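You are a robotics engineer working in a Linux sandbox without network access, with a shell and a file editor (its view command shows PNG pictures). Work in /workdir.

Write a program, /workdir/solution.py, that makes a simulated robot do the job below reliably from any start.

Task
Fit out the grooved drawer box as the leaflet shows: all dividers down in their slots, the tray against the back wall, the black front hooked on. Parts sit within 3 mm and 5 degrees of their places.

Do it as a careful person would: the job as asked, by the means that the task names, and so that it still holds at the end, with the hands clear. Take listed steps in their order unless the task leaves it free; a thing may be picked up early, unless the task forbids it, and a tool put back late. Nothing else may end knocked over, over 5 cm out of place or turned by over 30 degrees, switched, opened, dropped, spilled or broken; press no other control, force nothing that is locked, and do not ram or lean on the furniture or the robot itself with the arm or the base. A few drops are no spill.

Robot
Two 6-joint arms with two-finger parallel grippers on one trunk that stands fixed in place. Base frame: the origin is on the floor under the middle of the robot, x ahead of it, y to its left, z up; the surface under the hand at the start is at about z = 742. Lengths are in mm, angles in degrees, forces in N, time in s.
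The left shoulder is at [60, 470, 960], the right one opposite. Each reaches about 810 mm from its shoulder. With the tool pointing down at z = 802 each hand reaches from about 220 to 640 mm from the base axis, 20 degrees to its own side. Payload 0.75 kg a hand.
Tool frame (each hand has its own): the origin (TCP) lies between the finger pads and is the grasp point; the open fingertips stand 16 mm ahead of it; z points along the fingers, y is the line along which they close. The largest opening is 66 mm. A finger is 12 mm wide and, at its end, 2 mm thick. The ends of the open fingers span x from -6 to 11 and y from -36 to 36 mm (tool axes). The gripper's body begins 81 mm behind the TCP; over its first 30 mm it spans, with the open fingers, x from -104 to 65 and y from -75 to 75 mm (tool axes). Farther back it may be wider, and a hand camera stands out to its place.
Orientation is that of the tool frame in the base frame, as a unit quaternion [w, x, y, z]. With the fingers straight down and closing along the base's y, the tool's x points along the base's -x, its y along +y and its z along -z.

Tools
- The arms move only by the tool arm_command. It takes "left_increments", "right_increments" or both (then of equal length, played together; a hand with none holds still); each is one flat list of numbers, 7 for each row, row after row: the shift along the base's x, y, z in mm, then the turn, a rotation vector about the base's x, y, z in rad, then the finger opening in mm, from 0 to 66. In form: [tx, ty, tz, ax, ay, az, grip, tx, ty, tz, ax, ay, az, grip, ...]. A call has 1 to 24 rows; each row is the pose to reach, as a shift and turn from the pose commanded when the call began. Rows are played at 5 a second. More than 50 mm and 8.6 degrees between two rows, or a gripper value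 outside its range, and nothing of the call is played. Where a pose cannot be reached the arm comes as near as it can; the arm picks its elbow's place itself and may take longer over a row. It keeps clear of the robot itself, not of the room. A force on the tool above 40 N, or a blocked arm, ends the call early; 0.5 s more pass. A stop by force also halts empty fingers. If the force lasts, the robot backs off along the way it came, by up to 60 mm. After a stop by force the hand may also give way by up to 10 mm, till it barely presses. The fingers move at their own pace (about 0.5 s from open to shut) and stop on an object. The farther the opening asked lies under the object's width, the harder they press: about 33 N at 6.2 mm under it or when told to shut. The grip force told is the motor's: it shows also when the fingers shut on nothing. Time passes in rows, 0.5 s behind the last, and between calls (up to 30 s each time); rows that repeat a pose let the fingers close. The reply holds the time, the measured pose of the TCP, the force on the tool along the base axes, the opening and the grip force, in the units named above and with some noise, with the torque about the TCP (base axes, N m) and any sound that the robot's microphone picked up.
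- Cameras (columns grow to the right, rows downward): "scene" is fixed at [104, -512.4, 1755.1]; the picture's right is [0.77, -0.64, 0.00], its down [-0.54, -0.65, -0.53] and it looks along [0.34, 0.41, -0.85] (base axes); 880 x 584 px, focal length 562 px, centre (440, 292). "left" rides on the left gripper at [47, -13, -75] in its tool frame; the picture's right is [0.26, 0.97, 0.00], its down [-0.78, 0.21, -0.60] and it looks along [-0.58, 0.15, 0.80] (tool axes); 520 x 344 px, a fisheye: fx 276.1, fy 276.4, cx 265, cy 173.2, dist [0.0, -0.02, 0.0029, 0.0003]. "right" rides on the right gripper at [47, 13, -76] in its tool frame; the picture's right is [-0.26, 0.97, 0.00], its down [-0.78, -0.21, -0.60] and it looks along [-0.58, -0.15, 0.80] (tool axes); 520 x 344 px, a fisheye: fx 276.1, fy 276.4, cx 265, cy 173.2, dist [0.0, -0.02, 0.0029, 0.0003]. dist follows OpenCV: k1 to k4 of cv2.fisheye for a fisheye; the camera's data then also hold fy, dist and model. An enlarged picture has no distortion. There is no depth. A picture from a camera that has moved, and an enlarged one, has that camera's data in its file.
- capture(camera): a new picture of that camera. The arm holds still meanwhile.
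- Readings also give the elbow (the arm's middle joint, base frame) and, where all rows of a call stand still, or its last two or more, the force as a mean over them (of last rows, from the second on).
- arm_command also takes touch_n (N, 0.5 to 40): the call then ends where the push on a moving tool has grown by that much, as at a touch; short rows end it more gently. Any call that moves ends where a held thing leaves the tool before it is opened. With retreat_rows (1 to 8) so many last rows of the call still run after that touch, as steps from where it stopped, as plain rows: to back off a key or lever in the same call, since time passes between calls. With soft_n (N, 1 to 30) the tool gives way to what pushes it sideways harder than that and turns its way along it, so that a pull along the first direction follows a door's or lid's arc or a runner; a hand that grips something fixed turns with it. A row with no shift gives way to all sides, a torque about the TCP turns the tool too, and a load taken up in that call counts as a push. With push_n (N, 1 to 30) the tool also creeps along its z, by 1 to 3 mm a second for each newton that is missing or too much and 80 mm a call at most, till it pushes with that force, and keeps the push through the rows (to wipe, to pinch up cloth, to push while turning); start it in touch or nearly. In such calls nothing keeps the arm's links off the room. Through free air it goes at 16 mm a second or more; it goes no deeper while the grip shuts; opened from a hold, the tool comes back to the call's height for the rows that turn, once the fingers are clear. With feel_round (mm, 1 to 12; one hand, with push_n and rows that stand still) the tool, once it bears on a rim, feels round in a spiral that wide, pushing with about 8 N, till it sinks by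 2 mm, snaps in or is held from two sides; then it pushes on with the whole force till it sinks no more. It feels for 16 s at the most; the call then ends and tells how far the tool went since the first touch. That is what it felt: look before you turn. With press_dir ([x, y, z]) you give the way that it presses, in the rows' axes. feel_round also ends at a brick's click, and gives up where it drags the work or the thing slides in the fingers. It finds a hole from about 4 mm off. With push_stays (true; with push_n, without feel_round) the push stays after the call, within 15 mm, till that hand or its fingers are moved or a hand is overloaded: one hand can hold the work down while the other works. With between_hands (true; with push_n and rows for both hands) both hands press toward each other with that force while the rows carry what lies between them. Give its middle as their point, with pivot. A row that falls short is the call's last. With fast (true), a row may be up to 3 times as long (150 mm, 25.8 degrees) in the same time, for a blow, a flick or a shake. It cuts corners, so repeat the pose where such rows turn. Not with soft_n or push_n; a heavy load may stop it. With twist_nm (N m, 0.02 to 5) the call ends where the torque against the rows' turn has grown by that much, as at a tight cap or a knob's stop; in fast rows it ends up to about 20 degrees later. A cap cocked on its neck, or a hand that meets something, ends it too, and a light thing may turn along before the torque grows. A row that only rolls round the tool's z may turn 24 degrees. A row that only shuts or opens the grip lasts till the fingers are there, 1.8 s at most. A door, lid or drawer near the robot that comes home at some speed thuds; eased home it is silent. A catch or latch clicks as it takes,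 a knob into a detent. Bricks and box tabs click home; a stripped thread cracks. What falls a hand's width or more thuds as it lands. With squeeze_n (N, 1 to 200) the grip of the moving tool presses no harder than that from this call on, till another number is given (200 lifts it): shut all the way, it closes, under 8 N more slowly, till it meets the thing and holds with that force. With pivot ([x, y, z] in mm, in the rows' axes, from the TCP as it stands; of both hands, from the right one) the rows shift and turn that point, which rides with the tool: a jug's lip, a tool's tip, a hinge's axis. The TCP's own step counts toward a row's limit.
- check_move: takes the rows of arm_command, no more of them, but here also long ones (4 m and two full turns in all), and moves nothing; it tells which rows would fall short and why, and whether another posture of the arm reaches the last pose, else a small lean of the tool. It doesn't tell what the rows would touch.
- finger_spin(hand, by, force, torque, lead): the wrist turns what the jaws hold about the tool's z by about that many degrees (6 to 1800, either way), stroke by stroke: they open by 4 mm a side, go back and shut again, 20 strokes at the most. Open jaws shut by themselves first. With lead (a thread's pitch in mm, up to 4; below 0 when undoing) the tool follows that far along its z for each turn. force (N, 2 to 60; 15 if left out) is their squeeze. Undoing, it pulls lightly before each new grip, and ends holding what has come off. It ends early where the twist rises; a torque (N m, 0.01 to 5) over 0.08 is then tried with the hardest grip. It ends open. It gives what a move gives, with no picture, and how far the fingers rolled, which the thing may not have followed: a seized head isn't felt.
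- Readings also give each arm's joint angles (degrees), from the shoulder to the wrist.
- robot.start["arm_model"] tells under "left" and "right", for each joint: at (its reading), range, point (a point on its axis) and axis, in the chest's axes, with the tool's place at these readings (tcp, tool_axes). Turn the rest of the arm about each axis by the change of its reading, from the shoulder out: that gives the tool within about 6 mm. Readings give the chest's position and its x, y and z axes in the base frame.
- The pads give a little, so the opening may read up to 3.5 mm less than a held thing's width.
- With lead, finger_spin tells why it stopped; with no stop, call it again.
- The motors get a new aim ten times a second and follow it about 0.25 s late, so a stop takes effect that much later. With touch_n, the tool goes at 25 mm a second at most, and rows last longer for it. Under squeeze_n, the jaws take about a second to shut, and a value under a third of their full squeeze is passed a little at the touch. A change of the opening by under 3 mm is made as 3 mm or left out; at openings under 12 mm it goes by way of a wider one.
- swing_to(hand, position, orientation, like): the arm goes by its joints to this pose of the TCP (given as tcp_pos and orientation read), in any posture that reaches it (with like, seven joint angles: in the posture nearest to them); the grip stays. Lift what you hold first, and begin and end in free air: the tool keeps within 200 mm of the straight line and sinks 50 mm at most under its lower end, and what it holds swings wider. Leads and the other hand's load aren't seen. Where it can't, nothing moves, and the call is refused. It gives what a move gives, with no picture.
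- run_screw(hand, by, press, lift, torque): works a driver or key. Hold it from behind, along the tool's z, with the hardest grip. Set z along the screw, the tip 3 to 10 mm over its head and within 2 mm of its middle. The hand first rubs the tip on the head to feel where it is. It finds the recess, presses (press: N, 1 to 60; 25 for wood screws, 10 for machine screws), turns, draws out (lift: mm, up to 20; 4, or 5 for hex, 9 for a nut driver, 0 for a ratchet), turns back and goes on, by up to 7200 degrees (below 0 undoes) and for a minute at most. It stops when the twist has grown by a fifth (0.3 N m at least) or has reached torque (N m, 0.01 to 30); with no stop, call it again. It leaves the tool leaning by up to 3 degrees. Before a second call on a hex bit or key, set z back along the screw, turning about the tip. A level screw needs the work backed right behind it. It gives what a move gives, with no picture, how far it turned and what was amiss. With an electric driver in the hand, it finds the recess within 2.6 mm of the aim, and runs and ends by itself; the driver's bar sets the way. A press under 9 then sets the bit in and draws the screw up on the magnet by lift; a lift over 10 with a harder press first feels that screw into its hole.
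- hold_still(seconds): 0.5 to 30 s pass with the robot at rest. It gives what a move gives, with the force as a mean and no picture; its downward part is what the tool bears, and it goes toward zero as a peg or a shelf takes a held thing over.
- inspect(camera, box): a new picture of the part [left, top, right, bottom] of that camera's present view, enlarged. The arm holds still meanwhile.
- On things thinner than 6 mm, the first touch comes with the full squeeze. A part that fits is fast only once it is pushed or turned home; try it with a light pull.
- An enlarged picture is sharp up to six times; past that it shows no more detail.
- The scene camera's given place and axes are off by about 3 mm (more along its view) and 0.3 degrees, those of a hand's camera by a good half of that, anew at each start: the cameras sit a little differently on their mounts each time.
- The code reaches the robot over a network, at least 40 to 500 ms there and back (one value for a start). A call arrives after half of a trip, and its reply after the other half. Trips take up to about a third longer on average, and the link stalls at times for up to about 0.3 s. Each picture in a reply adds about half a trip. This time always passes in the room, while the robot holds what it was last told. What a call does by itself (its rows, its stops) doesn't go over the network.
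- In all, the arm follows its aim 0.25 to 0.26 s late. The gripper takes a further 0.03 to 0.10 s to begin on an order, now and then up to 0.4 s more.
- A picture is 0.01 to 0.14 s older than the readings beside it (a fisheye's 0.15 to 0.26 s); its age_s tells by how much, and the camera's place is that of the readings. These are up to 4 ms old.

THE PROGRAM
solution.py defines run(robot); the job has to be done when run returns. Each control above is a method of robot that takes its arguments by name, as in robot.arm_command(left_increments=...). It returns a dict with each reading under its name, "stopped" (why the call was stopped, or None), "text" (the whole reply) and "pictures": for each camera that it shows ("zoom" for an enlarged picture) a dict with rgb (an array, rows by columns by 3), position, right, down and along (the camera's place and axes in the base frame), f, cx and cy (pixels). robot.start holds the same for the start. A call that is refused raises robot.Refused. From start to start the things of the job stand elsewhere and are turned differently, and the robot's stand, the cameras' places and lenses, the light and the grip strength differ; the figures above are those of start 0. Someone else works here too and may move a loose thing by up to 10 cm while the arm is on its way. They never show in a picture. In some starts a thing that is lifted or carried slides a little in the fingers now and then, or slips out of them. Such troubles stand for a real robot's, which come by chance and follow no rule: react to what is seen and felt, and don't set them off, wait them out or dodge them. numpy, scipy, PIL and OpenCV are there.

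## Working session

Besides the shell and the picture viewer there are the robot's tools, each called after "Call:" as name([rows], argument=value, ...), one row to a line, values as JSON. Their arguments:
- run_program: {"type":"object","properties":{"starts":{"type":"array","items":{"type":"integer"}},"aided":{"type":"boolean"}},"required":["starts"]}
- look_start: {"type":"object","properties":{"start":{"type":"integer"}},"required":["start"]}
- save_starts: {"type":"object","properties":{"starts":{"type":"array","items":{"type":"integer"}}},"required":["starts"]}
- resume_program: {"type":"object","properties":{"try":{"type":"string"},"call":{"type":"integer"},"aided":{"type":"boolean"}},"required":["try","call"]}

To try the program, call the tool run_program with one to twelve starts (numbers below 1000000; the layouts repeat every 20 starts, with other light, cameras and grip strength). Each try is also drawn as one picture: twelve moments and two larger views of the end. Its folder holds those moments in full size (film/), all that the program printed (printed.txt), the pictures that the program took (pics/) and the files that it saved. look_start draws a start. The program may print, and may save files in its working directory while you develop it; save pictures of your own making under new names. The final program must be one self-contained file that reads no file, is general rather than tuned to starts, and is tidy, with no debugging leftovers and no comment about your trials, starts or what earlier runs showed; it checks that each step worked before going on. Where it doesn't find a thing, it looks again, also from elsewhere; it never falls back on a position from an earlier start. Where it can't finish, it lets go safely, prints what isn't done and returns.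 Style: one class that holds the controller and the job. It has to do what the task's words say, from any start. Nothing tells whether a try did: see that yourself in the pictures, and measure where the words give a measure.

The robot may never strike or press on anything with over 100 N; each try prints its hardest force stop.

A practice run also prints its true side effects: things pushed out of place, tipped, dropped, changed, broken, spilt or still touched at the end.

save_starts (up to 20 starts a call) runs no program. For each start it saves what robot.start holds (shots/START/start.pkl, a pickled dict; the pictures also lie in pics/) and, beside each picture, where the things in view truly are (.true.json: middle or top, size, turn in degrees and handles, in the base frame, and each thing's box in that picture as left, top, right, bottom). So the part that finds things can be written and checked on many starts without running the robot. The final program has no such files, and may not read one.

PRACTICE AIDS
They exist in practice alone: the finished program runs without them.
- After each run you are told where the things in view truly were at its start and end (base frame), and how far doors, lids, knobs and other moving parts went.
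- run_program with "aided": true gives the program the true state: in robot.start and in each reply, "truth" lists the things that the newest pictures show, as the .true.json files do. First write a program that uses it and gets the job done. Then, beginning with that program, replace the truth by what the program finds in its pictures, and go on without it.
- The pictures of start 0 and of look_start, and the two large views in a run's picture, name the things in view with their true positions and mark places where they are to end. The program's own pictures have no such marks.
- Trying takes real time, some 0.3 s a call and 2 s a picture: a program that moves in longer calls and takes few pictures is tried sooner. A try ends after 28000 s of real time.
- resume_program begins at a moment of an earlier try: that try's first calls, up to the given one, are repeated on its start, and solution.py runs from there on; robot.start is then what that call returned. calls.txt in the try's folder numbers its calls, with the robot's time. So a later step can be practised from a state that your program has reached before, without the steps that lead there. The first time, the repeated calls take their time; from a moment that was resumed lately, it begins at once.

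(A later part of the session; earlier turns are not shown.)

Call:
run_program(starts=[218,219,220,221,222,223,224,225,226,227,228,229])

```text
start 218: the program ran to its end; ended at 1587 s after 784 calls; force stops 0; side effects: none; picture: runs/041_start218/film.png
truly, at the start (base frame, mm): grooved drawer box middle [448.0, -3.0, 784.0], turned -173.0 degrees; long divider middle [453.0, 216.0, 769.0], turned -3.0 degrees; cross divider middle [457.0, 300.0, 769.0], turned -3.0 degrees; short divider middle [461.0, 384.0, 769.0], turned -3.0 degrees; long divider middle [455.0, 258.0, 769.0], turned -3.0 degrees; cross divider middle [459.0, 342.0, 769.0], turned -3.0 degrees; short divider middle [463.0, 426.0, 769.0], turned -3.0 degrees; top tray middle [510.0, -486.0, 755.0], turned -86.0 degrees; tray divider middle [322.0, -435.0, 761.0], turned -21.0 degrees; tray divider middle [306.0, -476.0, 761.0], turned -21.0 degrees; hook-on drawer front middle [495.0, -341.0, 805.0], turned -83.0 degrees; divider holder middle [458.0, 321.0, 751.0], turned -93.0 degrees; front holder middle [495.0, -342.0, 754.0], turned -83.0 degrees; small holder middle [314.0, -456.0, 747.0], turned -111.0 degrees
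truly, at the end (base frame, mm): grooved drawer box middle [402.0, -74.0, 784.0], turned 158.0 degrees; long divider middle [415.0, -40.0, 771.0], turned -22.0 degrees; cross divider middle [313.0, -39.0, 771.0], turned -112.0 degrees; short divider middle [446.0, -49.0, 771.0], turned 68.0 degrees; long divider middle [388.0, -109.0, 771.0], turned -22.0 degrees; cross divider middle [372.0, -63.0, 771.0], turned -112.0 degrees; short divider middle [476.0, -148.0, 771.0], turned -112.0 degrees; top tray middle [305.0, -34.0, 807.0], turned -22.0 degrees; tray divider middle [292.0, -67.0, 809.0], turned -22.0 degrees; tray divider middle [318.0, -2.0, 809.0], turned -21.0 degrees; hook-on drawer front middle [572.0, -142.0, 801.0], turned 158.0 degrees; front holder middle [495.0, -342.0, 754.0], turned -83.0 degrees; small holder middle [314.0, -456.0, 747.0], turned -111.0 degrees; divider holder middle [458.0, 322.0, 751.0], turned -93.0 degrees
truly, parts that move: white mailer left inner wall turns from 90 (shut) to 0 (open) degrees: 0 at the start, 0 to 0 on the way, 0 at the end; white mailer left wall top turns from 90 (shut) to 0 (open) degrees: 0 at the start, 0 to 0 on the way, 0 at the end; white mailer left outer wall turns from 90 (shut) to 0 (open) degrees: 0 at the start, 0 to 0 on the way, 0 at the end
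All parts are fitted.

start 219: the program ran to its end; ended at 1550 s after 830 calls; force stops 0; side effects: none; picture: runs/041_start219/film.png
truly, at the start (base frame, mm): grooved drawer box middle [502.0, 31.0, 784.0], turned 177.0 degrees; long divider middle [470.0, 260.0, 769.0], turned 8.0 degrees; cross divider middle [459.0, 343.0, 769.0], turned 8.0 degrees; short divider middle [447.0, 426.0, 769.0], turned 8.0 degrees; long divider middle [465.0, 301.0, 769.0], turned 8.0 degrees; cross divider middle [453.0, 384.0, 769.0], turned 8.0 degrees; short divider middle [441.0, 467.0, 769.0], turned 8.0 degrees; top tray middle [570.0, -455.0, 755.0], turned -97.0 degrees; tray divider middle [377.0, -410.0, 761.0], turned -9.0 degrees; tray divider middle [370.0, -453.0, 761.0], turned -9.0 degrees; hook-on drawer front middle [494.0, -304.0, 805.0], turned -91.0 degrees; front holder middle [494.0, -305.0, 754.0], turned -91.0 degrees; divider holder middle [456.0, 363.0, 751.0], turned -82.0 degrees; small holder middle [374.0, -432.0, 747.0], turned -99.0 degrees
truly, at the end (base frame, mm): grooved drawer box middle [400.0, -51.0, 784.0], turned 157.0 degrees; long divider middle [415.0, -17.0, 771.0], turned -23.0 degrees; cross divider middle [312.0, -13.0, 771.0], turned -113.0 degrees; short divider middle [445.0, -26.0, 771.0], turned 67.0 degrees; long divider middle [386.0, -85.0, 771.0], turned -23.0 degrees; cross divider middle [371.0, -39.0, 771.0], turned -113.0 degrees; short divider middle [473.0, -126.0, 771.0], turned -113.0 degrees; top tray middle [304.0, -10.0, 807.0], turned -23.0 degrees; tray divider middle [291.0, -41.0, 809.0], turned -23.0 degrees; tray divider middle [318.0, 23.0, 809.0], turned -23.0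 degrees; hook-on drawer front middle [569.0, -121.0, 801.0], turned 157.0 degrees; divider holder middle [456.0, 364.0, 751.0], turned -82.0 degrees; white mailer left front ear middle [353.0, -820.0, 741.0], turned to -0.0 degrees (shut 90.0, open 0.0)
truly, parts that move: white mailer left inner wall turns from 90 (shut) to 0 (open) degrees: 0 at the start, 0 to 0 on the way, 0 at the end; white mailer left front ear turns from 90 (shut) to 0 (open) degrees: -0 at the start, -0 to -0 on the way, -0 at the end; white mailer left wall top turns from 90 (shut) to 0 (open) degrees: 0 at the start, 0 to 0 on the way, 0 at the end; white mailer left outer wall turns from 90 (shut) to 0 (open) degrees: 0 at the start, 0 to 0 on the way, 0 at the end; white mailer front wall turns from 90 (shut) to 0 (open) degrees: 0 at the start, 0 to 0 on the way, 0 at the end
All parts are fitted.

start 220: the program ran to its end; ended at 1730 s after 903 calls; force stops 0; side effects: none; picture: runs/041_start220/film.png
truly, at the start (base frame, mm): grooved drawer box middle [495.0, -35.0, 784.0], turned -90.0 degrees; long divider middle [513.0, 237.0, 769.0], turned -1.0 degrees; cross divider middle [514.0, 321.0, 769.0], turned -1.0 degrees; short divider middle [515.0, 405.0, 769.0], turned -1.0 degrees; long divider middle [514.0, 279.0, 769.0], turned -1.0 degrees; cross divider middle [515.0, 363.0, 769.0], turned -1.0 degrees; short divider middle [516.0, 447.0, 769.0], turned -1.0 degrees; top tray middle [563.0, -413.0, 755.0], turned -92.0 degrees; tray divider middle [358.0, -409.0, 761.0], turned -7.0 degrees; tray divider middle [353.0, -453.0, 761.0], turned -7.0 degrees; hook-on drawer front middle [510.0, -290.0, 805.0], turned -98.0 degrees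; divider holder middle [514.0, 342.0, 751.0], turned -91.0 degrees; front holder middle [510.0, -291.0, 754.0], turned -98.0 degrees; small holder middle [356.0, -431.0, 747.0], turned -97.0 degrees
truly, at the end (base frame, mm): grooved drawer box middle [414.0, 0.0, 784.0], turned 103.0 degrees; long divider middle [450.0, 8.0, 771.0], turned 103.0 degrees; cross divider middle [392.0, 94.0, 771.0], turned -167.0 degrees; short divider middle [461.0, -22.0, 771.0], turned 13.0 degrees; long divider middle [378.0, -9.0, 771.0], turned 103.0 degrees; cross divider middle [406.0, 31.0, 771.0], turned -167.0 degrees; short divider middle [397.0, -103.0, 771.0], turned -167.0 degrees; top tray middle [391.0, 102.0, 807.0], turned -77.0 degrees; tray divider middle [425.0, 111.0, 809.0], turned -77.0 degrees; tray divider middle [357.0, 94.0, 809.0], turned -77.0 degrees; hook-on drawer front middle [455.0, -178.0, 801.0], turned 103.0 degrees; white mailer left front ear middle [353.0, -820.0, 741.0], turned to -0.0 degrees (shut 90.0, open 0.0); divider holder middle [514.0, 342.0, 751.0], turned -91.0 degrees
truly, parts that move: white mailer left inner wall turns from 90 (shut) to 0 (open) degrees: 0 at the start, 0 to 0 on the way, 0 at the end; white mailer left front ear turns from 90 (shut) to 0 (open) degrees: -0 at the start, -0 to -0 on the way, -0 at the end; white mailer left wall top turns from 90 (shut) to 0 (open) degrees: 0 at the start, 0 to 0 on the way, 0 at the end; white mailer left outer wall turns from 90 (shut) to 0 (open) degrees: 0 at the start, 0 to 0 on the way, 0 at the end
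All parts are fitted.

start 221: the program ran to its end; ended at 1933 s after 842 calls; force stops 0; side effects: none; picture: runs/041_start221/film.png
truly, at the start (base frame, mm): grooved drawer box middle [489.0, 36.0, 784.0], turned 65.0 degrees; long divider middle [482.0, 291.0, 769.0], turned -11.0 degrees; cross divider middle [498.0, 374.0, 769.0], turned -11.0 degrees; short divider middle [513.0, 457.0, 769.0], turned -11.0 degrees; long divider middle [490.0, 333.0, 769.0], turned -11.0 degrees; cross divider middle [505.0, 415.0, 769.0], turned -11.0 degrees; short divider middle [521.0, 498.0, 769.0], turned -11.0 degrees; top tray middle [581.0, -396.0, 755.0], turned -80.0 degrees; tray divider middle [393.0, -329.0, 761.0], turned -13.0 degrees; tray divider middle [383.0, -372.0, 761.0], turned -13.0 degrees; hook-on drawer front middle [444.0, -248.0, 805.0], turned -88.0 degrees; front holder middle [444.0, -249.0, 754.0], turned -88.0 degrees; divider holder middle [501.0, 395.0, 751.0], turned -101.0 degrees; small holder middle [388.0, -350.0, 747.0], turned -103.0 degrees
truly, at the end (base frame, mm): grooved drawer box middle [419.0, -60.0, 784.0], turned -4.0 degrees; long divider middle [417.0, -97.0, 771.0], turned 176.0 degrees; cross divider middle [515.0, -67.0, 771.0], turned -94.0 degrees; short divider middle [384.0, -99.0, 771.0], turned -94.0 degrees; long divider middle [422.0, -23.0, 771.0], turned 176.0 degrees; cross divider middle [451.0, -63.0, 771.0], turned -94.0 degrees; short divider middle [327.0, -13.0, 771.0], turned 86.0 degrees; top tray middle [524.0, -67.0, 807.0], turned -4.0 degrees; tray divider middle [527.0, -32.0, 809.0], turned 176.0 degrees; tray divider middle [521.0, -102.0, 809.0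], turned -4.0 degrees; hook-on drawer front middle [237.0, -46.0, 801.0], turned -4.0 degrees; white mailer front wall middle [352.0, -905.0, 741.0], turned to 0.0 degrees (shut 90.0, open 0.0); white mailer left front ear middle [353.0, -770.0, 741.0], turned to -0.0 degrees (shut 90.0, open 0.0); divider holder middle [501.0, 395.0, 751.0], turned -101.0 degrees; white mailer right front ear middle [353.0, -1040.0, 741.0], turned to -0.0 degrees (shut 90.0, open 0.0)
truly, parts that move: white mailer left inner wall turns from 90 (shut) to 0 (open) degrees: 0 at the start, 0 to 0 on the way, 0 at the end; white mailer left wall top turns from 90 (shut) to 0 (open) degrees: 0 at the start, 0 to 0 on the way, 0 at the end; white mailer front wall turns from 90 (shut) to 0 (open) degrees: 0 at the start, 0 to 0 on the way, 0 at the end; white mailer left front ear turns from 90 (shut) to 0 (open) degrees: -0 at the start, -0 to -0 on the way, -0 at the end; white mailer left outer wall turns from 90 (shut) to 0 (open) degrees: 0 at the start, 0 to 0 on the way, 0 at the end; white mailer right front ear turns from 90 (shut) to 0 (open) degrees: -0 at the start, -0 to -0 on the way, -0 at the end
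The short divider 2 slipped out of the fingers.
All parts are fitted.

start 222: the program ran to its end; ended at 1806 s after 851 calls; force stops 0; side effects: none; picture: runs/041_start222/film.png
truly, at the start (base frame, mm): grooved drawer box middle [559.0, -80.0, 784.0], turned -76.0 degrees; long divider middle [527.0, 211.0, 769.0], turned -15.0 degrees; cross divider middle [549.0, 292.0, 769.0], turned -15.0 degrees; short divider middle [571.0, 373.0, 769.0], turned -15.0 degrees; long divider middle [538.0, 252.0, 769.0], turned -15.0 degrees; cross divider middle [560.0, 333.0, 769.0], turned -15.0 degrees; short divider middle [582.0, 414.0, 769.0], turned -15.0 degrees; top tray middle [640.0, -491.0, 755.0], turned -112.0 degrees; tray divider middle [429.0, -440.0, 761.0], turned 22.0 degrees; tray divider middle [445.0, -481.0, 761.0], turned 22.0 degrees; hook-on drawer front middle [479.0, -335.0, 805.0], turned -84.0 degrees; front holder middle [479.0, -336.0, 754.0], turned -84.0 degrees
truly, at the end (base frame, mm): grooved drawer box middle [458.0, -147.0, 784.0], turned 5.0 degrees; long divider middle [462.0, -184.0, 771.0], turned 5.0 degrees; cross divider middle [554.0, -138.0, 771.0], turned -85.0 degrees; short divider middle [431.0, -191.0, 771.0], turned -85.0 degrees; long divider middle [455.0, -110.0, 771.0], turned 5.0 degrees; cross divider middle [490.0, -144.0, 771.0], turned -85.0 degrees; short divider middle [360.0, -116.0, 771.0], turned 96.0 degrees; top tray middle [562.0, -137.0, 807.0], turned 5.0 degrees; tray divider middle [559.0, -102.0, 809.0], turned 5.0 degrees; tray divider middle [566.0, -172.0, 809.0], turned 6.0 degrees; hook-on drawer front middle [276.0, -164.0, 801.0], turned 5.0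 degrees
truly, parts that move: white mailer left front ear turns from 90 (shut) to 0 (open) degrees: -0 at the start, -0 to -0 on the way, -0 at the end; white mailer left inner wall turns from 90 (shut) to 0 (open) degrees: 0 at the start, 0 to 0 on the way, 0 at the end; white mailer left wall top turns from 90 (shut) to 0 (open) degrees: 0 at the start, 0 to 0 on the way, 0 at the end; white mailer left outer wall turns from 90 (shut) to 0 (open) degrees: 0 at the start, 0 to 0 on the way, 0 at the end
All parts are fitted.

start 223: the program ran to its end; ended at 2081 s after 1086 calls; force stops 0; side effects: none; picture: runs/041_start223/film.png
truly, at the start (base frame, mm): grooved drawer box middle [491.0, -2.0, 784.0], turned -173.0 degrees; long divider middle [493.0, 236.0, 769.0], turned 9.0 degrees; cross divider middle [481.0, 320.0, 769.0], turned 9.0 degrees; short divider middle [468.0, 403.0, 769.0], turned 9.0 degrees; long divider middle [487.0, 278.0, 769.0], turned 9.0 degrees; cross divider middle [474.0, 361.0, 769.0], turned 9.0 degrees; short divider middle [462.0, 444.0, 769.0], turned 9.0 degrees; top tray middle [558.0, -384.0, 755.0], turned -93.0 degrees; tray divider middle [354.0, -406.0, 761.0], turned -6.0 degrees; tray divider middle [349.0, -450.0, 761.0], turned -6.0 degrees; hook-on drawer front middle [457.0, -274.0, 805.0], turned -90.0 degrees; divider holder middle [477.0, 340.0, 751.0], turned -81.0 degrees; front holder middle [457.0, -275.0, 754.0], turned -90.0 degrees; small holder middle [351.0, -428.0, 747.0], turned -96.0 degrees
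truly, at the end (base frame, mm): grooved drawer box middle [400.0, -48.0, 784.0], turned 167.0 degrees; long divider middle [409.0, -11.0, 771.0], turned -13.0 degrees; cross divider middle [307.0, -26.0, 771.0], turned -103.0 degrees; short divider middle [441.0, -16.0, 771.0], turned 77.0 degrees; long divider middle [392.0, -83.0, 771.0], turned -13.0 degrees; cross divider middle [369.0, -41.0, 771.0], turned -103.0 degrees; short divider middle [485.0, -109.0, 771.0], turned -103.0 degrees; top tray middle [298.0, -23.0, 807.0], turned -13.0 degrees; tray divider middle [306.0, 12.0, 809.0], turned -13.0 degrees; tray divider middle [290.0, -56.0, 809.0], turned -13.0 degrees; hook-on drawer front middle [579.0, -89.0, 801.0], turned 167.0 degrees; white mailer left front ear middle [353.0, -820.0, 741.0], turned to -0.0 degrees (shut 90.0, open 0.0); white mailer front wall middle [352.0, -955.0, 741.0], turned to 0.0 degrees (shut 90.0, open 0.0); divider holder middle [477.0, 340.0, 751.0], turned -81.0 degrees
truly, parts that move: white mailer left inner wall turns from 90 (shut) to 0 (open) degrees: 0 at the start, 0 to 0 on the way, 0 at the end; white mailer left wall top turns from 90 (shut) to 0 (open) degrees: 0 at the start, 0 to 0 on the way, 0 at the end; white mailer left front ear turns from 90 (shut) to 0 (open) degrees: -0 at the start, -0 to -0 on the way, -0 at the end; white mailer front wall turns from 90 (shut) to 0 (open) degrees: 0 at the start, 0 to 0 on the way, 0 at the end; white mailer left outer wall turns from 90 (shut) to 0 (open) degrees: 0 at the start, 0 to 0 on the way, 0 at the end; white mailer right front ear turns from 90 (shut) to 0 (open) degrees: -0 at the start, -0 to -0 on the way, -0 at the end
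All parts are fitted.

start 224: the program ran to its end; ended at 2376 s after 1120 calls; force stops 0; side effects: none; picture: runs/041_start224/film.png
truly, at the start (base frame, mm): grooved drawer box middle [506.0, 45.0, 784.0], turned 170.0 degrees; long divider middle [476.0, 249.0, 769.0], turned -9.0 degrees; cross divider middle [490.0, 332.0, 769.0], turned -9.0 degrees; short divider middle [504.0, 415.0, 769.0], turned -9.0 degrees; long divider middle [483.0, 290.0, 769.0], turned -9.0 degrees; cross divider middle [497.0, 373.0, 769.0], turned -9.0 degrees; short divider middle [510.0, 456.0, 769.0], turned -9.0 degrees; top tray middle [554.0, -449.0, 755.0], turned -84.0 degrees; tray divider middle [348.0, -388.0, 761.0], turned 1.0 degrees; tray divider middle [348.0, -432.0, 761.0], turned 1.0 degrees; hook-on drawer front middle [485.0, -306.0, 805.0], turned -89.0 degrees; divider holder middle [493.0, 352.0, 751.0], turned -99.0 degrees; front holder middle [485.0, -307.0, 754.0], turned -89.0 degrees; small holder middle [348.0, -410.0, 747.0], turned -89.0 degrees
truly, at the end (base frame, mm): grooved drawer box middle [415.0, -48.0, 784.0], turned 161.0 degrees; long divider middle [427.0, -13.0, 771.0], turned -19.0 degrees; cross divider middle [324.0, -17.0, 771.0], turned -109.0 degrees; short divider middle [459.0, -21.0, 771.0], turned 71.0 degrees; long divider middle [403.0, -83.0, 771.0], turned 161.0 degrees; cross divider middle [385.0, -38.0, 771.0], turned -109.0 degrees; short divider middle [492.0, -118.0, 771.0], turned -110.0 degrees; top tray middle [316.0, -13.0, 807.0], turned -19.0 degrees; tray divider middle [327.0, 20.0, 809.0], turned -19.0 degrees; tray divider middle [305.0, -46.0, 809.0], turned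 -20.0 degrees; hook-on drawer front middle [588.0, -107.0, 801.0], turned 161.0 degrees; small holder middle [348.0, -410.0, 747.0], turned -89.0 degrees; spare hinge pack middle [470.0, -635.0, 750.0], turned -10.0 degrees; white mailer left inner wall middle [450.0, -746.0, 741.0], turned to 0.0 degrees (shut 90.0, open 0.0); white mailer left front ear middle [353.0, -820.0, 741.0], turned to -0.0 degrees (shut 90.0, open 0.0); white mailer left wall top middle [450.0, -780.0, 741.0], turned to 0.0 degrees (shut 90.0, open 0.0)
truly, parts that move: white mailer left inner wall turns from 90 (shut) to 0 (open) degrees: 0 at the start, 0 to 0 on the way, 0 at the end; white mailer left wall top turns from 90 (shut) to 0 (open) degrees: 0 at the start, 0 to 0 on the way, 0 at the end; white mailer left front ear turns from 90 (shut) to 0 (open) degrees: -0 at the start, -0 to -0 on the way, -0 at the end
The long divider 2 slipped out of the fingers.
All parts are fitted.

start 225: the program ran to its end; ended at 1730 s after 889 calls; force stops 0; side effects: none; picture: runs/041_start225/film.png
truly, at the start (base frame, mm): grooved drawer box middle [437.0, -45.0, 784.0], turned -177.0 degrees; long divider middle [514.0, 208.0, 769.0], turned 2.0 degrees; cross divider middle [511.0, 292.0, 769.0], turned 2.0 degrees; short divider middle [508.0, 376.0, 769.0], turned 2.0 degrees; long divider middle [513.0, 250.0, 769.0], turned 2.0 degrees; cross divider middle [509.0, 334.0, 769.0], turned 2.0 degrees; short divider middle [506.0, 418.0, 769.0], turned 2.0 degrees; top tray middle [529.0, -500.0, 755.0], turned -76.0 degrees; tray divider middle [336.0, -422.0, 761.0], turned -31.0 degrees; tray divider middle [314.0, -460.0, 761.0], turned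 -31.0 degrees; hook-on drawer front middle [548.0, -338.0, 805.0], turned -96.0 degrees; divider holder middle [510.0, 313.0, 751.0], turned -88.0 degrees; small holder middle [325.0, -441.0, 747.0], turned -121.0 degrees; front holder middle [548.0, -339.0, 754.0], turned -96.0 degrees
truly, at the end (base frame, mm): grooved drawer box middle [365.0, -73.0, 784.0], turned 110.0 degrees; long divider middle [400.0, -60.0, 771.0], turned -70.0 degrees; cross divider middle [332.0, 16.0, 771.0], turned -160.0 degrees; short divider middle [414.0, -90.0, 771.0], turned 20.0 degrees; long divider middle [331.0, -87.0, 771.0], turned -70.0 degrees; cross divider middle [354.0, -44.0, 771.0], turned -160.0 degrees; short divider middle [360.0, -178.0, 771.0], turned -160.0 degrees; top tray middle [329.0, 25.0, 807.0], turned -70.0 degrees; tray divider middle [362.0, 38.0, 809.0], turned -70.0 degrees; tray divider middle [297.0, 13.0, 809.0], turned 110.0 degrees; hook-on drawer front middle [429.0, -244.0, 801.0], turned 110.0 degrees; small holder middle [326.0, -440.0, 747.0], turned -121.0 degrees; spare hinge pack middle [420.0, -685.0, 750.0], turned -10.0 degrees; white mailer left inner wall middle [400.0, -796.0, 741.0], turned to 0.0 degrees (shut 90.0, open 0.0); white mailer left wall top middle [400.0, -830.0, 741.0], turned to 0.0 degrees (shut 90.0, open 0.0); white mailer left front ear middle [303.0, -870.0, 741.0], turned to -0.0 degrees (shut 90.0, open 0.0)
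truly, parts that move: white mailer left inner wall turns from 90 (shut) to 0 (open) degrees: 0 at the start, 0 to 0 on the way, 0 at the end; white mailer left wall top turns from 90 (shut) to 0 (open) degrees: 0 at the start, 0 to 0 on the way, 0 at the end; white mailer left front ear turns from 90 (shut) to 0 (open) degrees: -0 at the start, -0 to -0 on the way, -0 at the end
All parts are fitted.

start 226: the program ran to its end; ended at 1719 s after 783 calls; force stops 0; side effects: none; picture: runs/041_start226/film.png
truly, at the start (base frame, mm): grooved drawer box middle [495.0, -35.0, 784.0], turned -90.0 degrees; long divider middle [542.0, 225.0, 769.0], turned -2.0 degrees; cross divider middle [544.0, 309.0, 769.0], turned -2.0 degrees; short divider middle [546.0, 393.0, 769.0], turned -2.0 degrees; long divider middle [543.0, 267.0, 769.0], turned -2.0 degrees; cross divider middle [545.0, 351.0, 769.0], turned -2.0 degrees; short divider middle [547.0, 435.0, 769.0], turned -2.0 degrees; top tray middle [567.0, -452.0, 755.0], turned -84.0 degrees; tray divider middle [349.0, -395.0, 761.0], turned 18.0 degrees; tray divider middle [363.0, -437.0, 761.0], turned 18.0 degrees; hook-on drawer front middle [498.0, -303.0, 805.0], turned -92.0 degrees; divider holder middle [545.0, 330.0, 751.0], turned -92.0 degrees; front holder middle [498.0, -304.0, 754.0], turned -92.0 degrees; small holder middle [356.0, -416.0, 747.0], turned -72.0 degrees
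truly, at the end (base frame, mm): grooved drawer box middle [400.0, -61.0, 784.0], turned -71.0 degrees; long divider middle [366.0, -73.0, 771.0], turned -71.0 degrees; cross divider middle [432.0, -152.0, 771.0], turned 19.0 degrees; short divider middle [352.0, -44.0, 771.0], turned -161.0 degrees; long divider middle [435.0, -49.0, 771.0], turned -71.0 degrees; cross divider middle [411.0, -91.0, 771.0], turned 19.0 degrees; short divider middle [408.0, 43.0, 771.0], turned 19.0 degrees; top tray middle [435.0, -159.0, 807.0], turned -71.0 degrees; tray divider middle [469.0, -147.0, 809.0], turned 109.0 degrees; tray divider middle [402.0, -170.0, 809.0], turned 109.0 degrees; hook-on drawer front middle [342.0, 112.0, 801.0], turned -71.0 degrees; small holder middle [356.0, -416.0, 747.0], turned -72.0 degrees; spare hinge pack middle [470.0, -635.0, 750.0], turned -10.0 degrees; white mailer left inner wall middle [450.0, -746.0, 741.0], turned to 0.0 degrees (shut 90.0, open 0.0); white mailer left front ear middle [353.0, -820.0, 741.0], turned to -0.0 degrees (shut 90.0, open 0.0); white mailer left wall top middle [450.0, -780.0, 741.0], turned to 0.0 degrees (shut 90.0, open 0.0)
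truly, parts that move: white mailer left inner wall turns from 90 (shut) to 0 (open) degrees: 0 at the start, 0 to 0 on the way, 0 at the end; white mailer left front ear turns from 90 (shut) to 0 (open) degrees: -0 at the start, -0 to -0 on the way, -0 at the end; white mailer left wall top turns from 90 (shut) to 0 (open) degrees: 0 at the start, 0 to 0 on the way, 0 at the end
All parts are fitted.

start 227: the program ran to its end; ended at 3481 s after 2296 calls; force stops 1, the hardest at 40 N; side effects: none; picture: runs/041_start227/film.png
truly, at the start (base frame, mm): grooved drawer box middle [446.0, -140.0, 784.0], turned -177.0 degrees; long divider middle [468.0, 214.0, 769.0], turned 1.0 degrees; cross divider middle [466.0, 298.0, 769.0], turned 1.0 degrees; short divider middle [464.0, 382.0, 769.0], turned 1.0 degrees; long divider middle [467.0, 256.0, 769.0], turned 1.0 degrees; cross divider middle [465.0, 340.0, 769.0], turned 1.0 degrees; short divider middle [464.0, 424.0, 769.0], turned 1.0 degrees; top tray middle [567.0, -466.0, 755.0], turned -98.0 degrees; tray divider middle [337.0, -468.0, 761.0], turned -18.0 degrees; tray divider middle [324.0, -510.0, 761.0], turned -18.0 degrees; hook-on drawer front middle [492.0, -344.0, 805.0], turned -91.0 degrees; divider holder middle [466.0, 319.0, 751.0], turned -89.0 degrees; front holder middle [492.0, -345.0, 754.0], turned -91.0 degrees
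truly, at the end (base frame, mm): grooved drawer box middle [377.0, -72.0, 784.0], turned 99.0 degrees; long divider middle [413.0, -67.0, 771.0], turned 99.0 degrees; cross divider middle [361.0, 22.0, 771.0], turned -171.0 degrees; short divider middle [422.0, -98.0, 771.0], turned 10.0 degrees; long divider middle [340.0, -79.0, 771.0], turned 99.0 degrees; cross divider middle [371.0, -41.0, 771.0], turned -171.0 degrees; short divider middle [352.0, -174.0, 771.0], turned -171.0 degrees; top tray middle [360.0, 32.0, 807.0], turned -81.0 degrees; tray divider middle [394.0, 38.0, 809.0], turned -81.0 degrees; tray divider middle [326.0, 27.0, 809.0], turned 99.0 degrees; hook-on drawer front middle [407.0, -252.0, 801.0], turned 99.0 degrees; white mailer left front ear middle [303.0, -870.0, 741.0], turned to -0.0 degrees (shut 90.0, open 0.0); white mailer front wall middle [302.0, -1005.0, 741.0], turned to 0.0 degrees (shut 90.0, open 0.0); white mailer left outer wall middle [400.0, -865.0, 741.0], turned to 0.0 degrees (shut 90.0, open 0.0); white mailer left wall top middle [400.0, -830.0, 741.0], turned to 0.0 degrees (shut 90.0, open 0.0); white mailer left inner wall middle [400.0, -796.0, 741.0], turned to 0.0 degrees (shut 90.0, open 0.0)
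truly, parts that move: white mailer left inner wall turns from 90 (shut) to 0 (open) degrees: 0 at the start, 0 to 0 on the way, 0 at the end; white mailer left wall top turns from 90 (shut) to 0 (open) degrees: 0 at the start, 0 to 0 on the way, 0 at the end; white mailer left front ear turns from 90 (shut) to 0 (open) degrees: -0 at the start, -0 to -0 on the way, -0 at the end; white mailer left outer wall turns from 90 (shut) to 0 (open) degrees: 0 at the start, 0 to 0 on the way, 0 at the end; white mailer front wall turns from 90 (shut) to 0 (open) degrees: 0 at the start, 0 to 0 on the way, 0 at the end; white mailer left back ear turns from 90 (shut) to 0 (open) degrees: 0 at the start, 0 to 0 on the way, 0 at the end
All parts are fitted.

start 228: the program ran to its end; ended at 1822 s after 818 calls; force stops 0; side effects: none; picture: runs/041_start228/film.png
truly, at the start (base frame, mm): grooved drawer box middle [496.0, -34.0, 784.0], turned 63.0 degrees; long divider middle [460.0, 256.0, 769.0], turned -11.0 degrees; cross divider middle [476.0, 338.0, 769.0], turned -11.0 degrees; short divider middle [493.0, 421.0, 769.0], turned -11.0 degrees; long divider middle [468.0, 297.0, 769.0], turned -11.0 degrees; cross divider middle [484.0, 380.0, 769.0], turned -11.0 degrees; short divider middle [501.0, 462.0, 769.0], turned -11.0 degrees; top tray middle [646.0, -433.0, 755.0], turned -98.0 degrees; tray divider middle [380.0, -354.0, 761.0], turned 24.0 degrees; tray divider middle [397.0, -395.0, 761.0], turned 24.0 degrees; hook-on drawer front middle [593.0, -294.0, 805.0], turned -90.0 degrees; divider holder middle [480.0, 359.0, 751.0], turned -101.0 degrees; small holder middle [388.0, -374.0, 747.0], turned -66.0 degrees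; front holder middle [593.0, -295.0, 754.0], turned -90.0 degrees
truly, at the end (base frame, mm): grooved drawer box middle [407.0, -83.0, 784.0], turned -70.0 degrees; long divider middle [373.0, -96.0, 771.0], turned 110.0 degrees; cross divider middle [441.0, -173.0, 771.0], turned 20.0 degrees; short divider middle [358.0, -67.0, 771.0], turned -160.0 degrees; long divider middle [442.0, -70.0, 771.0], turned 110.0 degrees; cross divider middle [419.0, -113.0, 771.0], turned 20.0 degrees; short divider middle [412.0, 22.0, 771.0], turned 20.0 degrees; top tray middle [443.0, -181.0, 807.0], turned 110.0 degrees; tray divider middle [477.0, -170.0, 809.0], turned 110.0 degrees; tray divider middle [410.0, -193.0, 809.0], turned 110.0 degrees; hook-on drawer front middle [344.0, 89.0, 801.0], turned -70.0 degrees; spare hinge pack middle [470.0, -635.0, 750.0], turned -10.0 degrees; small holder middle [389.0, -375.0, 747.0], turned -66.0 degrees; white mailer left inner wall middle [450.0, -746.0, 741.0], turned to 0.0 degrees (shut 90.0, open 0.0); white mailer left front ear middle [353.0, -820.0, 741.0], turned to -0.0 degrees (shut 90.0, open 0.0); white mailer left wall top middle [450.0, -780.0, 741.0], turned to 0.0 degrees (shut 90.0, open 0.0)
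truly, parts that move: white mailer left inner wall turns from 90 (shut) to 0 (open) degrees: 0 at the start, 0 to 0 on the way, 0 at the end; white mailer left wall top turns from 90 (shut) to 0 (open) degrees: 0 at the start, 0 to 0 on the way, 0 at the end; white mailer left front ear turns from 90 (shut) to 0 (open) degrees: -0 at the start, -0 to -0 on the way, -0 at the end; white mailer left back ear turns from 90 (shut) to 0 (open) degrees: 0 at the start, 0 to 0 on the way, 0 at the end
All parts are fitted.

start 229: the program ran to its end; ended at 1625 s after 787 calls; force stops 0; side effects: none; picture: runs/041_start229/film.png
truly, at the start (base frame, mm): grooved drawer box middle [445.0, -35.0, 784.0], turned -90.0 degrees; long divider middle [508.0, 235.0, 769.0], turned -6.0 degrees; cross divider middle [518.0, 319.0, 769.0], turned -6.0 degrees; short divider middle [527.0, 402.0, 769.0], turned -6.0 degrees; long divider middle [513.0, 277.0, 769.0], turned -6.0 degrees; cross divider middle [523.0, 361.0, 769.0], turned -6.0 degrees; short divider middle [532.0, 444.0, 769.0], turned -6.0 degrees; top tray middle [538.0, -448.0, 755.0], turned -113.0 degrees; tray divider middle [323.0, -362.0, 761.0], turned 3.0 degrees; tray divider middle [325.0, -406.0, 761.0], turned 3.0 degrees; hook-on drawer front middle [432.0, -273.0, 805.0], turned -92.0 degrees; front holder middle [432.0, -274.0, 754.0], turned -92.0 degrees; divider holder middle [520.0, 340.0, 751.0], turned -96.0 degrees; small holder middle [324.0, -384.0, 747.0], turned -87.0 degrees; drawer leaflet middle [709.0, -90.0, 873.0], turned -90.0 degrees
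truly, at the end (base frame, mm): grooved drawer box middle [394.0, -49.0, 784.0], turned 173.0 degrees; long divider middle [399.0, -13.0, 771.0], turned 173.0 degrees; cross divider middle [299.0, -37.0, 771.0], turned -97.0 degrees; short divider middle [431.0, -13.0, 771.0], turned 83.0 degrees; long divider middle [389.0, -86.0, 771.0], turned 173.0 degrees; cross divider middle [362.0, -46.0, 771.0], turned -97.0 degrees; short divider middle [485.0, -101.0, 771.0], turned -97.0 degrees; top tray middle [290.0, -35.0, 807.0], turned -7.0 degrees; tray divider middle [287.0, -70.0, 809.0], turned -7.0 degrees; tray divider middle [295.0, -1.0, 809.0], turned -7.0 degrees; hook-on drawer front middle [575.0, -73.0, 801.0], turned 173.0 degrees; spare hinge pack middle [420.0, -635.0, 750.0], turned -10.0 degrees; small holder middle [324.0, -382.0, 747.0], turned -87.0 degrees; white mailer left inner wall middle [400.0, -746.0, 741.0], turned to 0.0 degrees (shut 90.0, open 0.0); white mailer left wall top middle [400.0, -780.0, 741.0], turned to 0.0 degrees (shut 90.0, open 0.0); white mailer left front ear middle [303.0, -820.0, 741.0], turned to -0.0 degrees (shut 90.0, open 0.0)
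truly, parts that move: white mailer left inner wall turns from 90 (shut) to 0 (open) degrees: 0 at the start, 0 to 0 on the way, 0 at the end; white mailer left wall top turns from 90 (shut) to 0 (open) degrees: 0 at the start, 0 to 0 on the way, 0 at the end; white mailer left front ear turns from 90 (shut) to 0 (open) degrees: -0 at the start, -0 to -0 on the way, -0 at the end
All parts are fitted.
```

```bash
cd /workdir/work; ls; wc -l main.py src/*; ls ../runs | tail -15
```

```text
X16.pkl
X3.pkl
__pycache__
a1.py
a2.py
a3.py
a4.py
a5.py
a6.py
a7.py
b1.py
b2.py
bands.npy
c1.py
c2.py
cal16.pkl
cal3.pkl
cam.py
cases.py
chk.py
chk2.py
crop.py
dev.py
dig.sh
drops.py
e1.py
e10.py
e11.py
e12.py
e13.py
e2.py
e3.py
e4.py
e5.py
e6.py
e7.py
e8.py
e9.py
ed.py
exp.py
ff.py
fits
fits.py
g1.py
g2.py
g3.py
g4.py
g5.py
g6.py
hist.py
hv.py
j1.py
j2.py
j3.py
kin.py
lay.py
m0.png
m1.png
m2.png
m3.png
m4.png
main.py
main_024.py
main_030.py
mont.py
moved.py
n1.py
o1
o2
off
p1.py
p2.py
p3.py
p4.py
plot.py
pv.py
q1.py
q2.py
q3.py
reach.py
s1.py
s10.py
s2.py
s3.py
s4.py
s5.py
s6.py
s7.py
s8.py
s9.py
sagfit.py
seekset.pkl
seekset.py
seektest.py
seekview.py
seg.sh
shots
sol_dev.py
sol_drop.py
sol_drop2.py
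sol_drop3.py
sol_res.py
sol_survey.py
sol_x1.py
src
src_018
src_022
src_023
src_026
src_030
src_035
src_037
src_038
t1.py
t2.py
t3.py
t4.py
t5.py
t6.py
t7.py
t8.py
tape.py
tr.py
unused.py
v.png
v16.png
v3.png
vis.py
  2296 main.py
   189 src/1_geometry.py
   286 src/2_things.py
   306 src/3_pictures.py
   195 src/4_state.py
   187 src/5_motion.py
   438 src/6_look.py
   271 src/7a_plan.py
   369 src/7b_job.py
    55 src/8_end.py
  4592 total
038_start216
039_start215
040_start212
041_start218
041_start219
041_start220
041_start221
041_start222
041_start223
041_start224
041_start225
041_start226
041_start227
041_start228
041_start229
```

```bash
cd /workdir/work; cat dig.sh; bash dig.sh 041_start227 | head -150
```

```text
# dig.sh RUN: digest of recovery steps
grep -E "DROP|FAIL|seek|any_grip|STOPPED|bearing|make_room|nudge|drag|hand_over|meeting|jaws|REFUSED|\] place" ../runs/$1/log.txt | cut -c1-${2:-150}
[51 t179] place long divider 1
[51 t179] drag 14 to [378.  15.] -177
    [69] jaws left 11.7 33.3N
STOPPED 74 arm_command stopped in row 2 (left hand): the force on the tool passed its limit at 40 N (the readings are from after the stop); the comman
   drag -> None 3.0s
[83 t242] drag 16 to [371.  23.] 180
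   drag -> None 14.8s
[103 t300] drag 16 to [373.  24.] 180
    [126] jaws left 11.7 33.0N
    [133] jaws right 11.7 32.8N
   drag -> None 3.3s
    [161] jaws left 5.1 32.7N
[1126 t1512] hand_over long divider 1 left
   meeting at [400. -60. 969.] tip [-52.   0.  23.] z [ 0.34  0.   -0.94] w 6.0 tools [ 0.   -0.82 -0.58] [ 0.    0.34 -0.94] 1.2s
   meeting at [400. -60. 969.] tip [-64.   0.  23.] z [ 0.34  0.   -0.94] w 6.0 tools [ 0.01 -0.82 -0.58] [ 0.    0.34 -0.94] 1.3s
    [1155] jaws right 5.1 33.1N
   hand_over -> right 11.0s
[1216 t1692] place long divider 2
    [1235] jaws left 4.8 32.9N
[1624 t2228] hand_over long divider 2 left
   meeting at [330. -60. 969.] tip [-64.   0.  23.] z [ 0.34  0.   -0.94] w 6.0 tools [ 0.02 -0.41 -0.91] [ 0.    0.34 -0.94] 1.0s
   meeting at [330. -60. 969.] tip [-64.   0.  23.] z [ 0.34  0.   -0.94] w 6.0 tools [ 0.02 -0.41 -0.91] [ 0.    0.34 -0.94] 1.0s
    [1648] jaws right 4.8 33.1N
   hand_over -> right 8.3s
[1716 t2400] place cross divider 1
    [1730] jaws left 4.8 33.6N
[1802 t2552] place cross divider 2
    [1814] jaws left 4.8 32.7N
[1876 t2696] place short divider 1
    [1891] jaws left 4.8 32.0N
[1935 t2783] place short divider 2
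    [1949] jaws left 5.1 33.2N
[2005 t2885] place tray
[2005 t2885] drag 17 to [370. -75.] 99
    [2024] jaws left 11.7 32.9N
    [2030] jaws right 11.7 33.2N
   drag -> None 3.9s
    [2053] jaws right 7.2 32.7N
[2101 t3064] place tray divider 1
    [2117] jaws right 4.8 33.2N
[2172 t3232] place tray divider 2
    [2188] jaws right 4.8 33.1N
[2221 t3336] place front
    [2237] jaws right 18.6 33.0N
```

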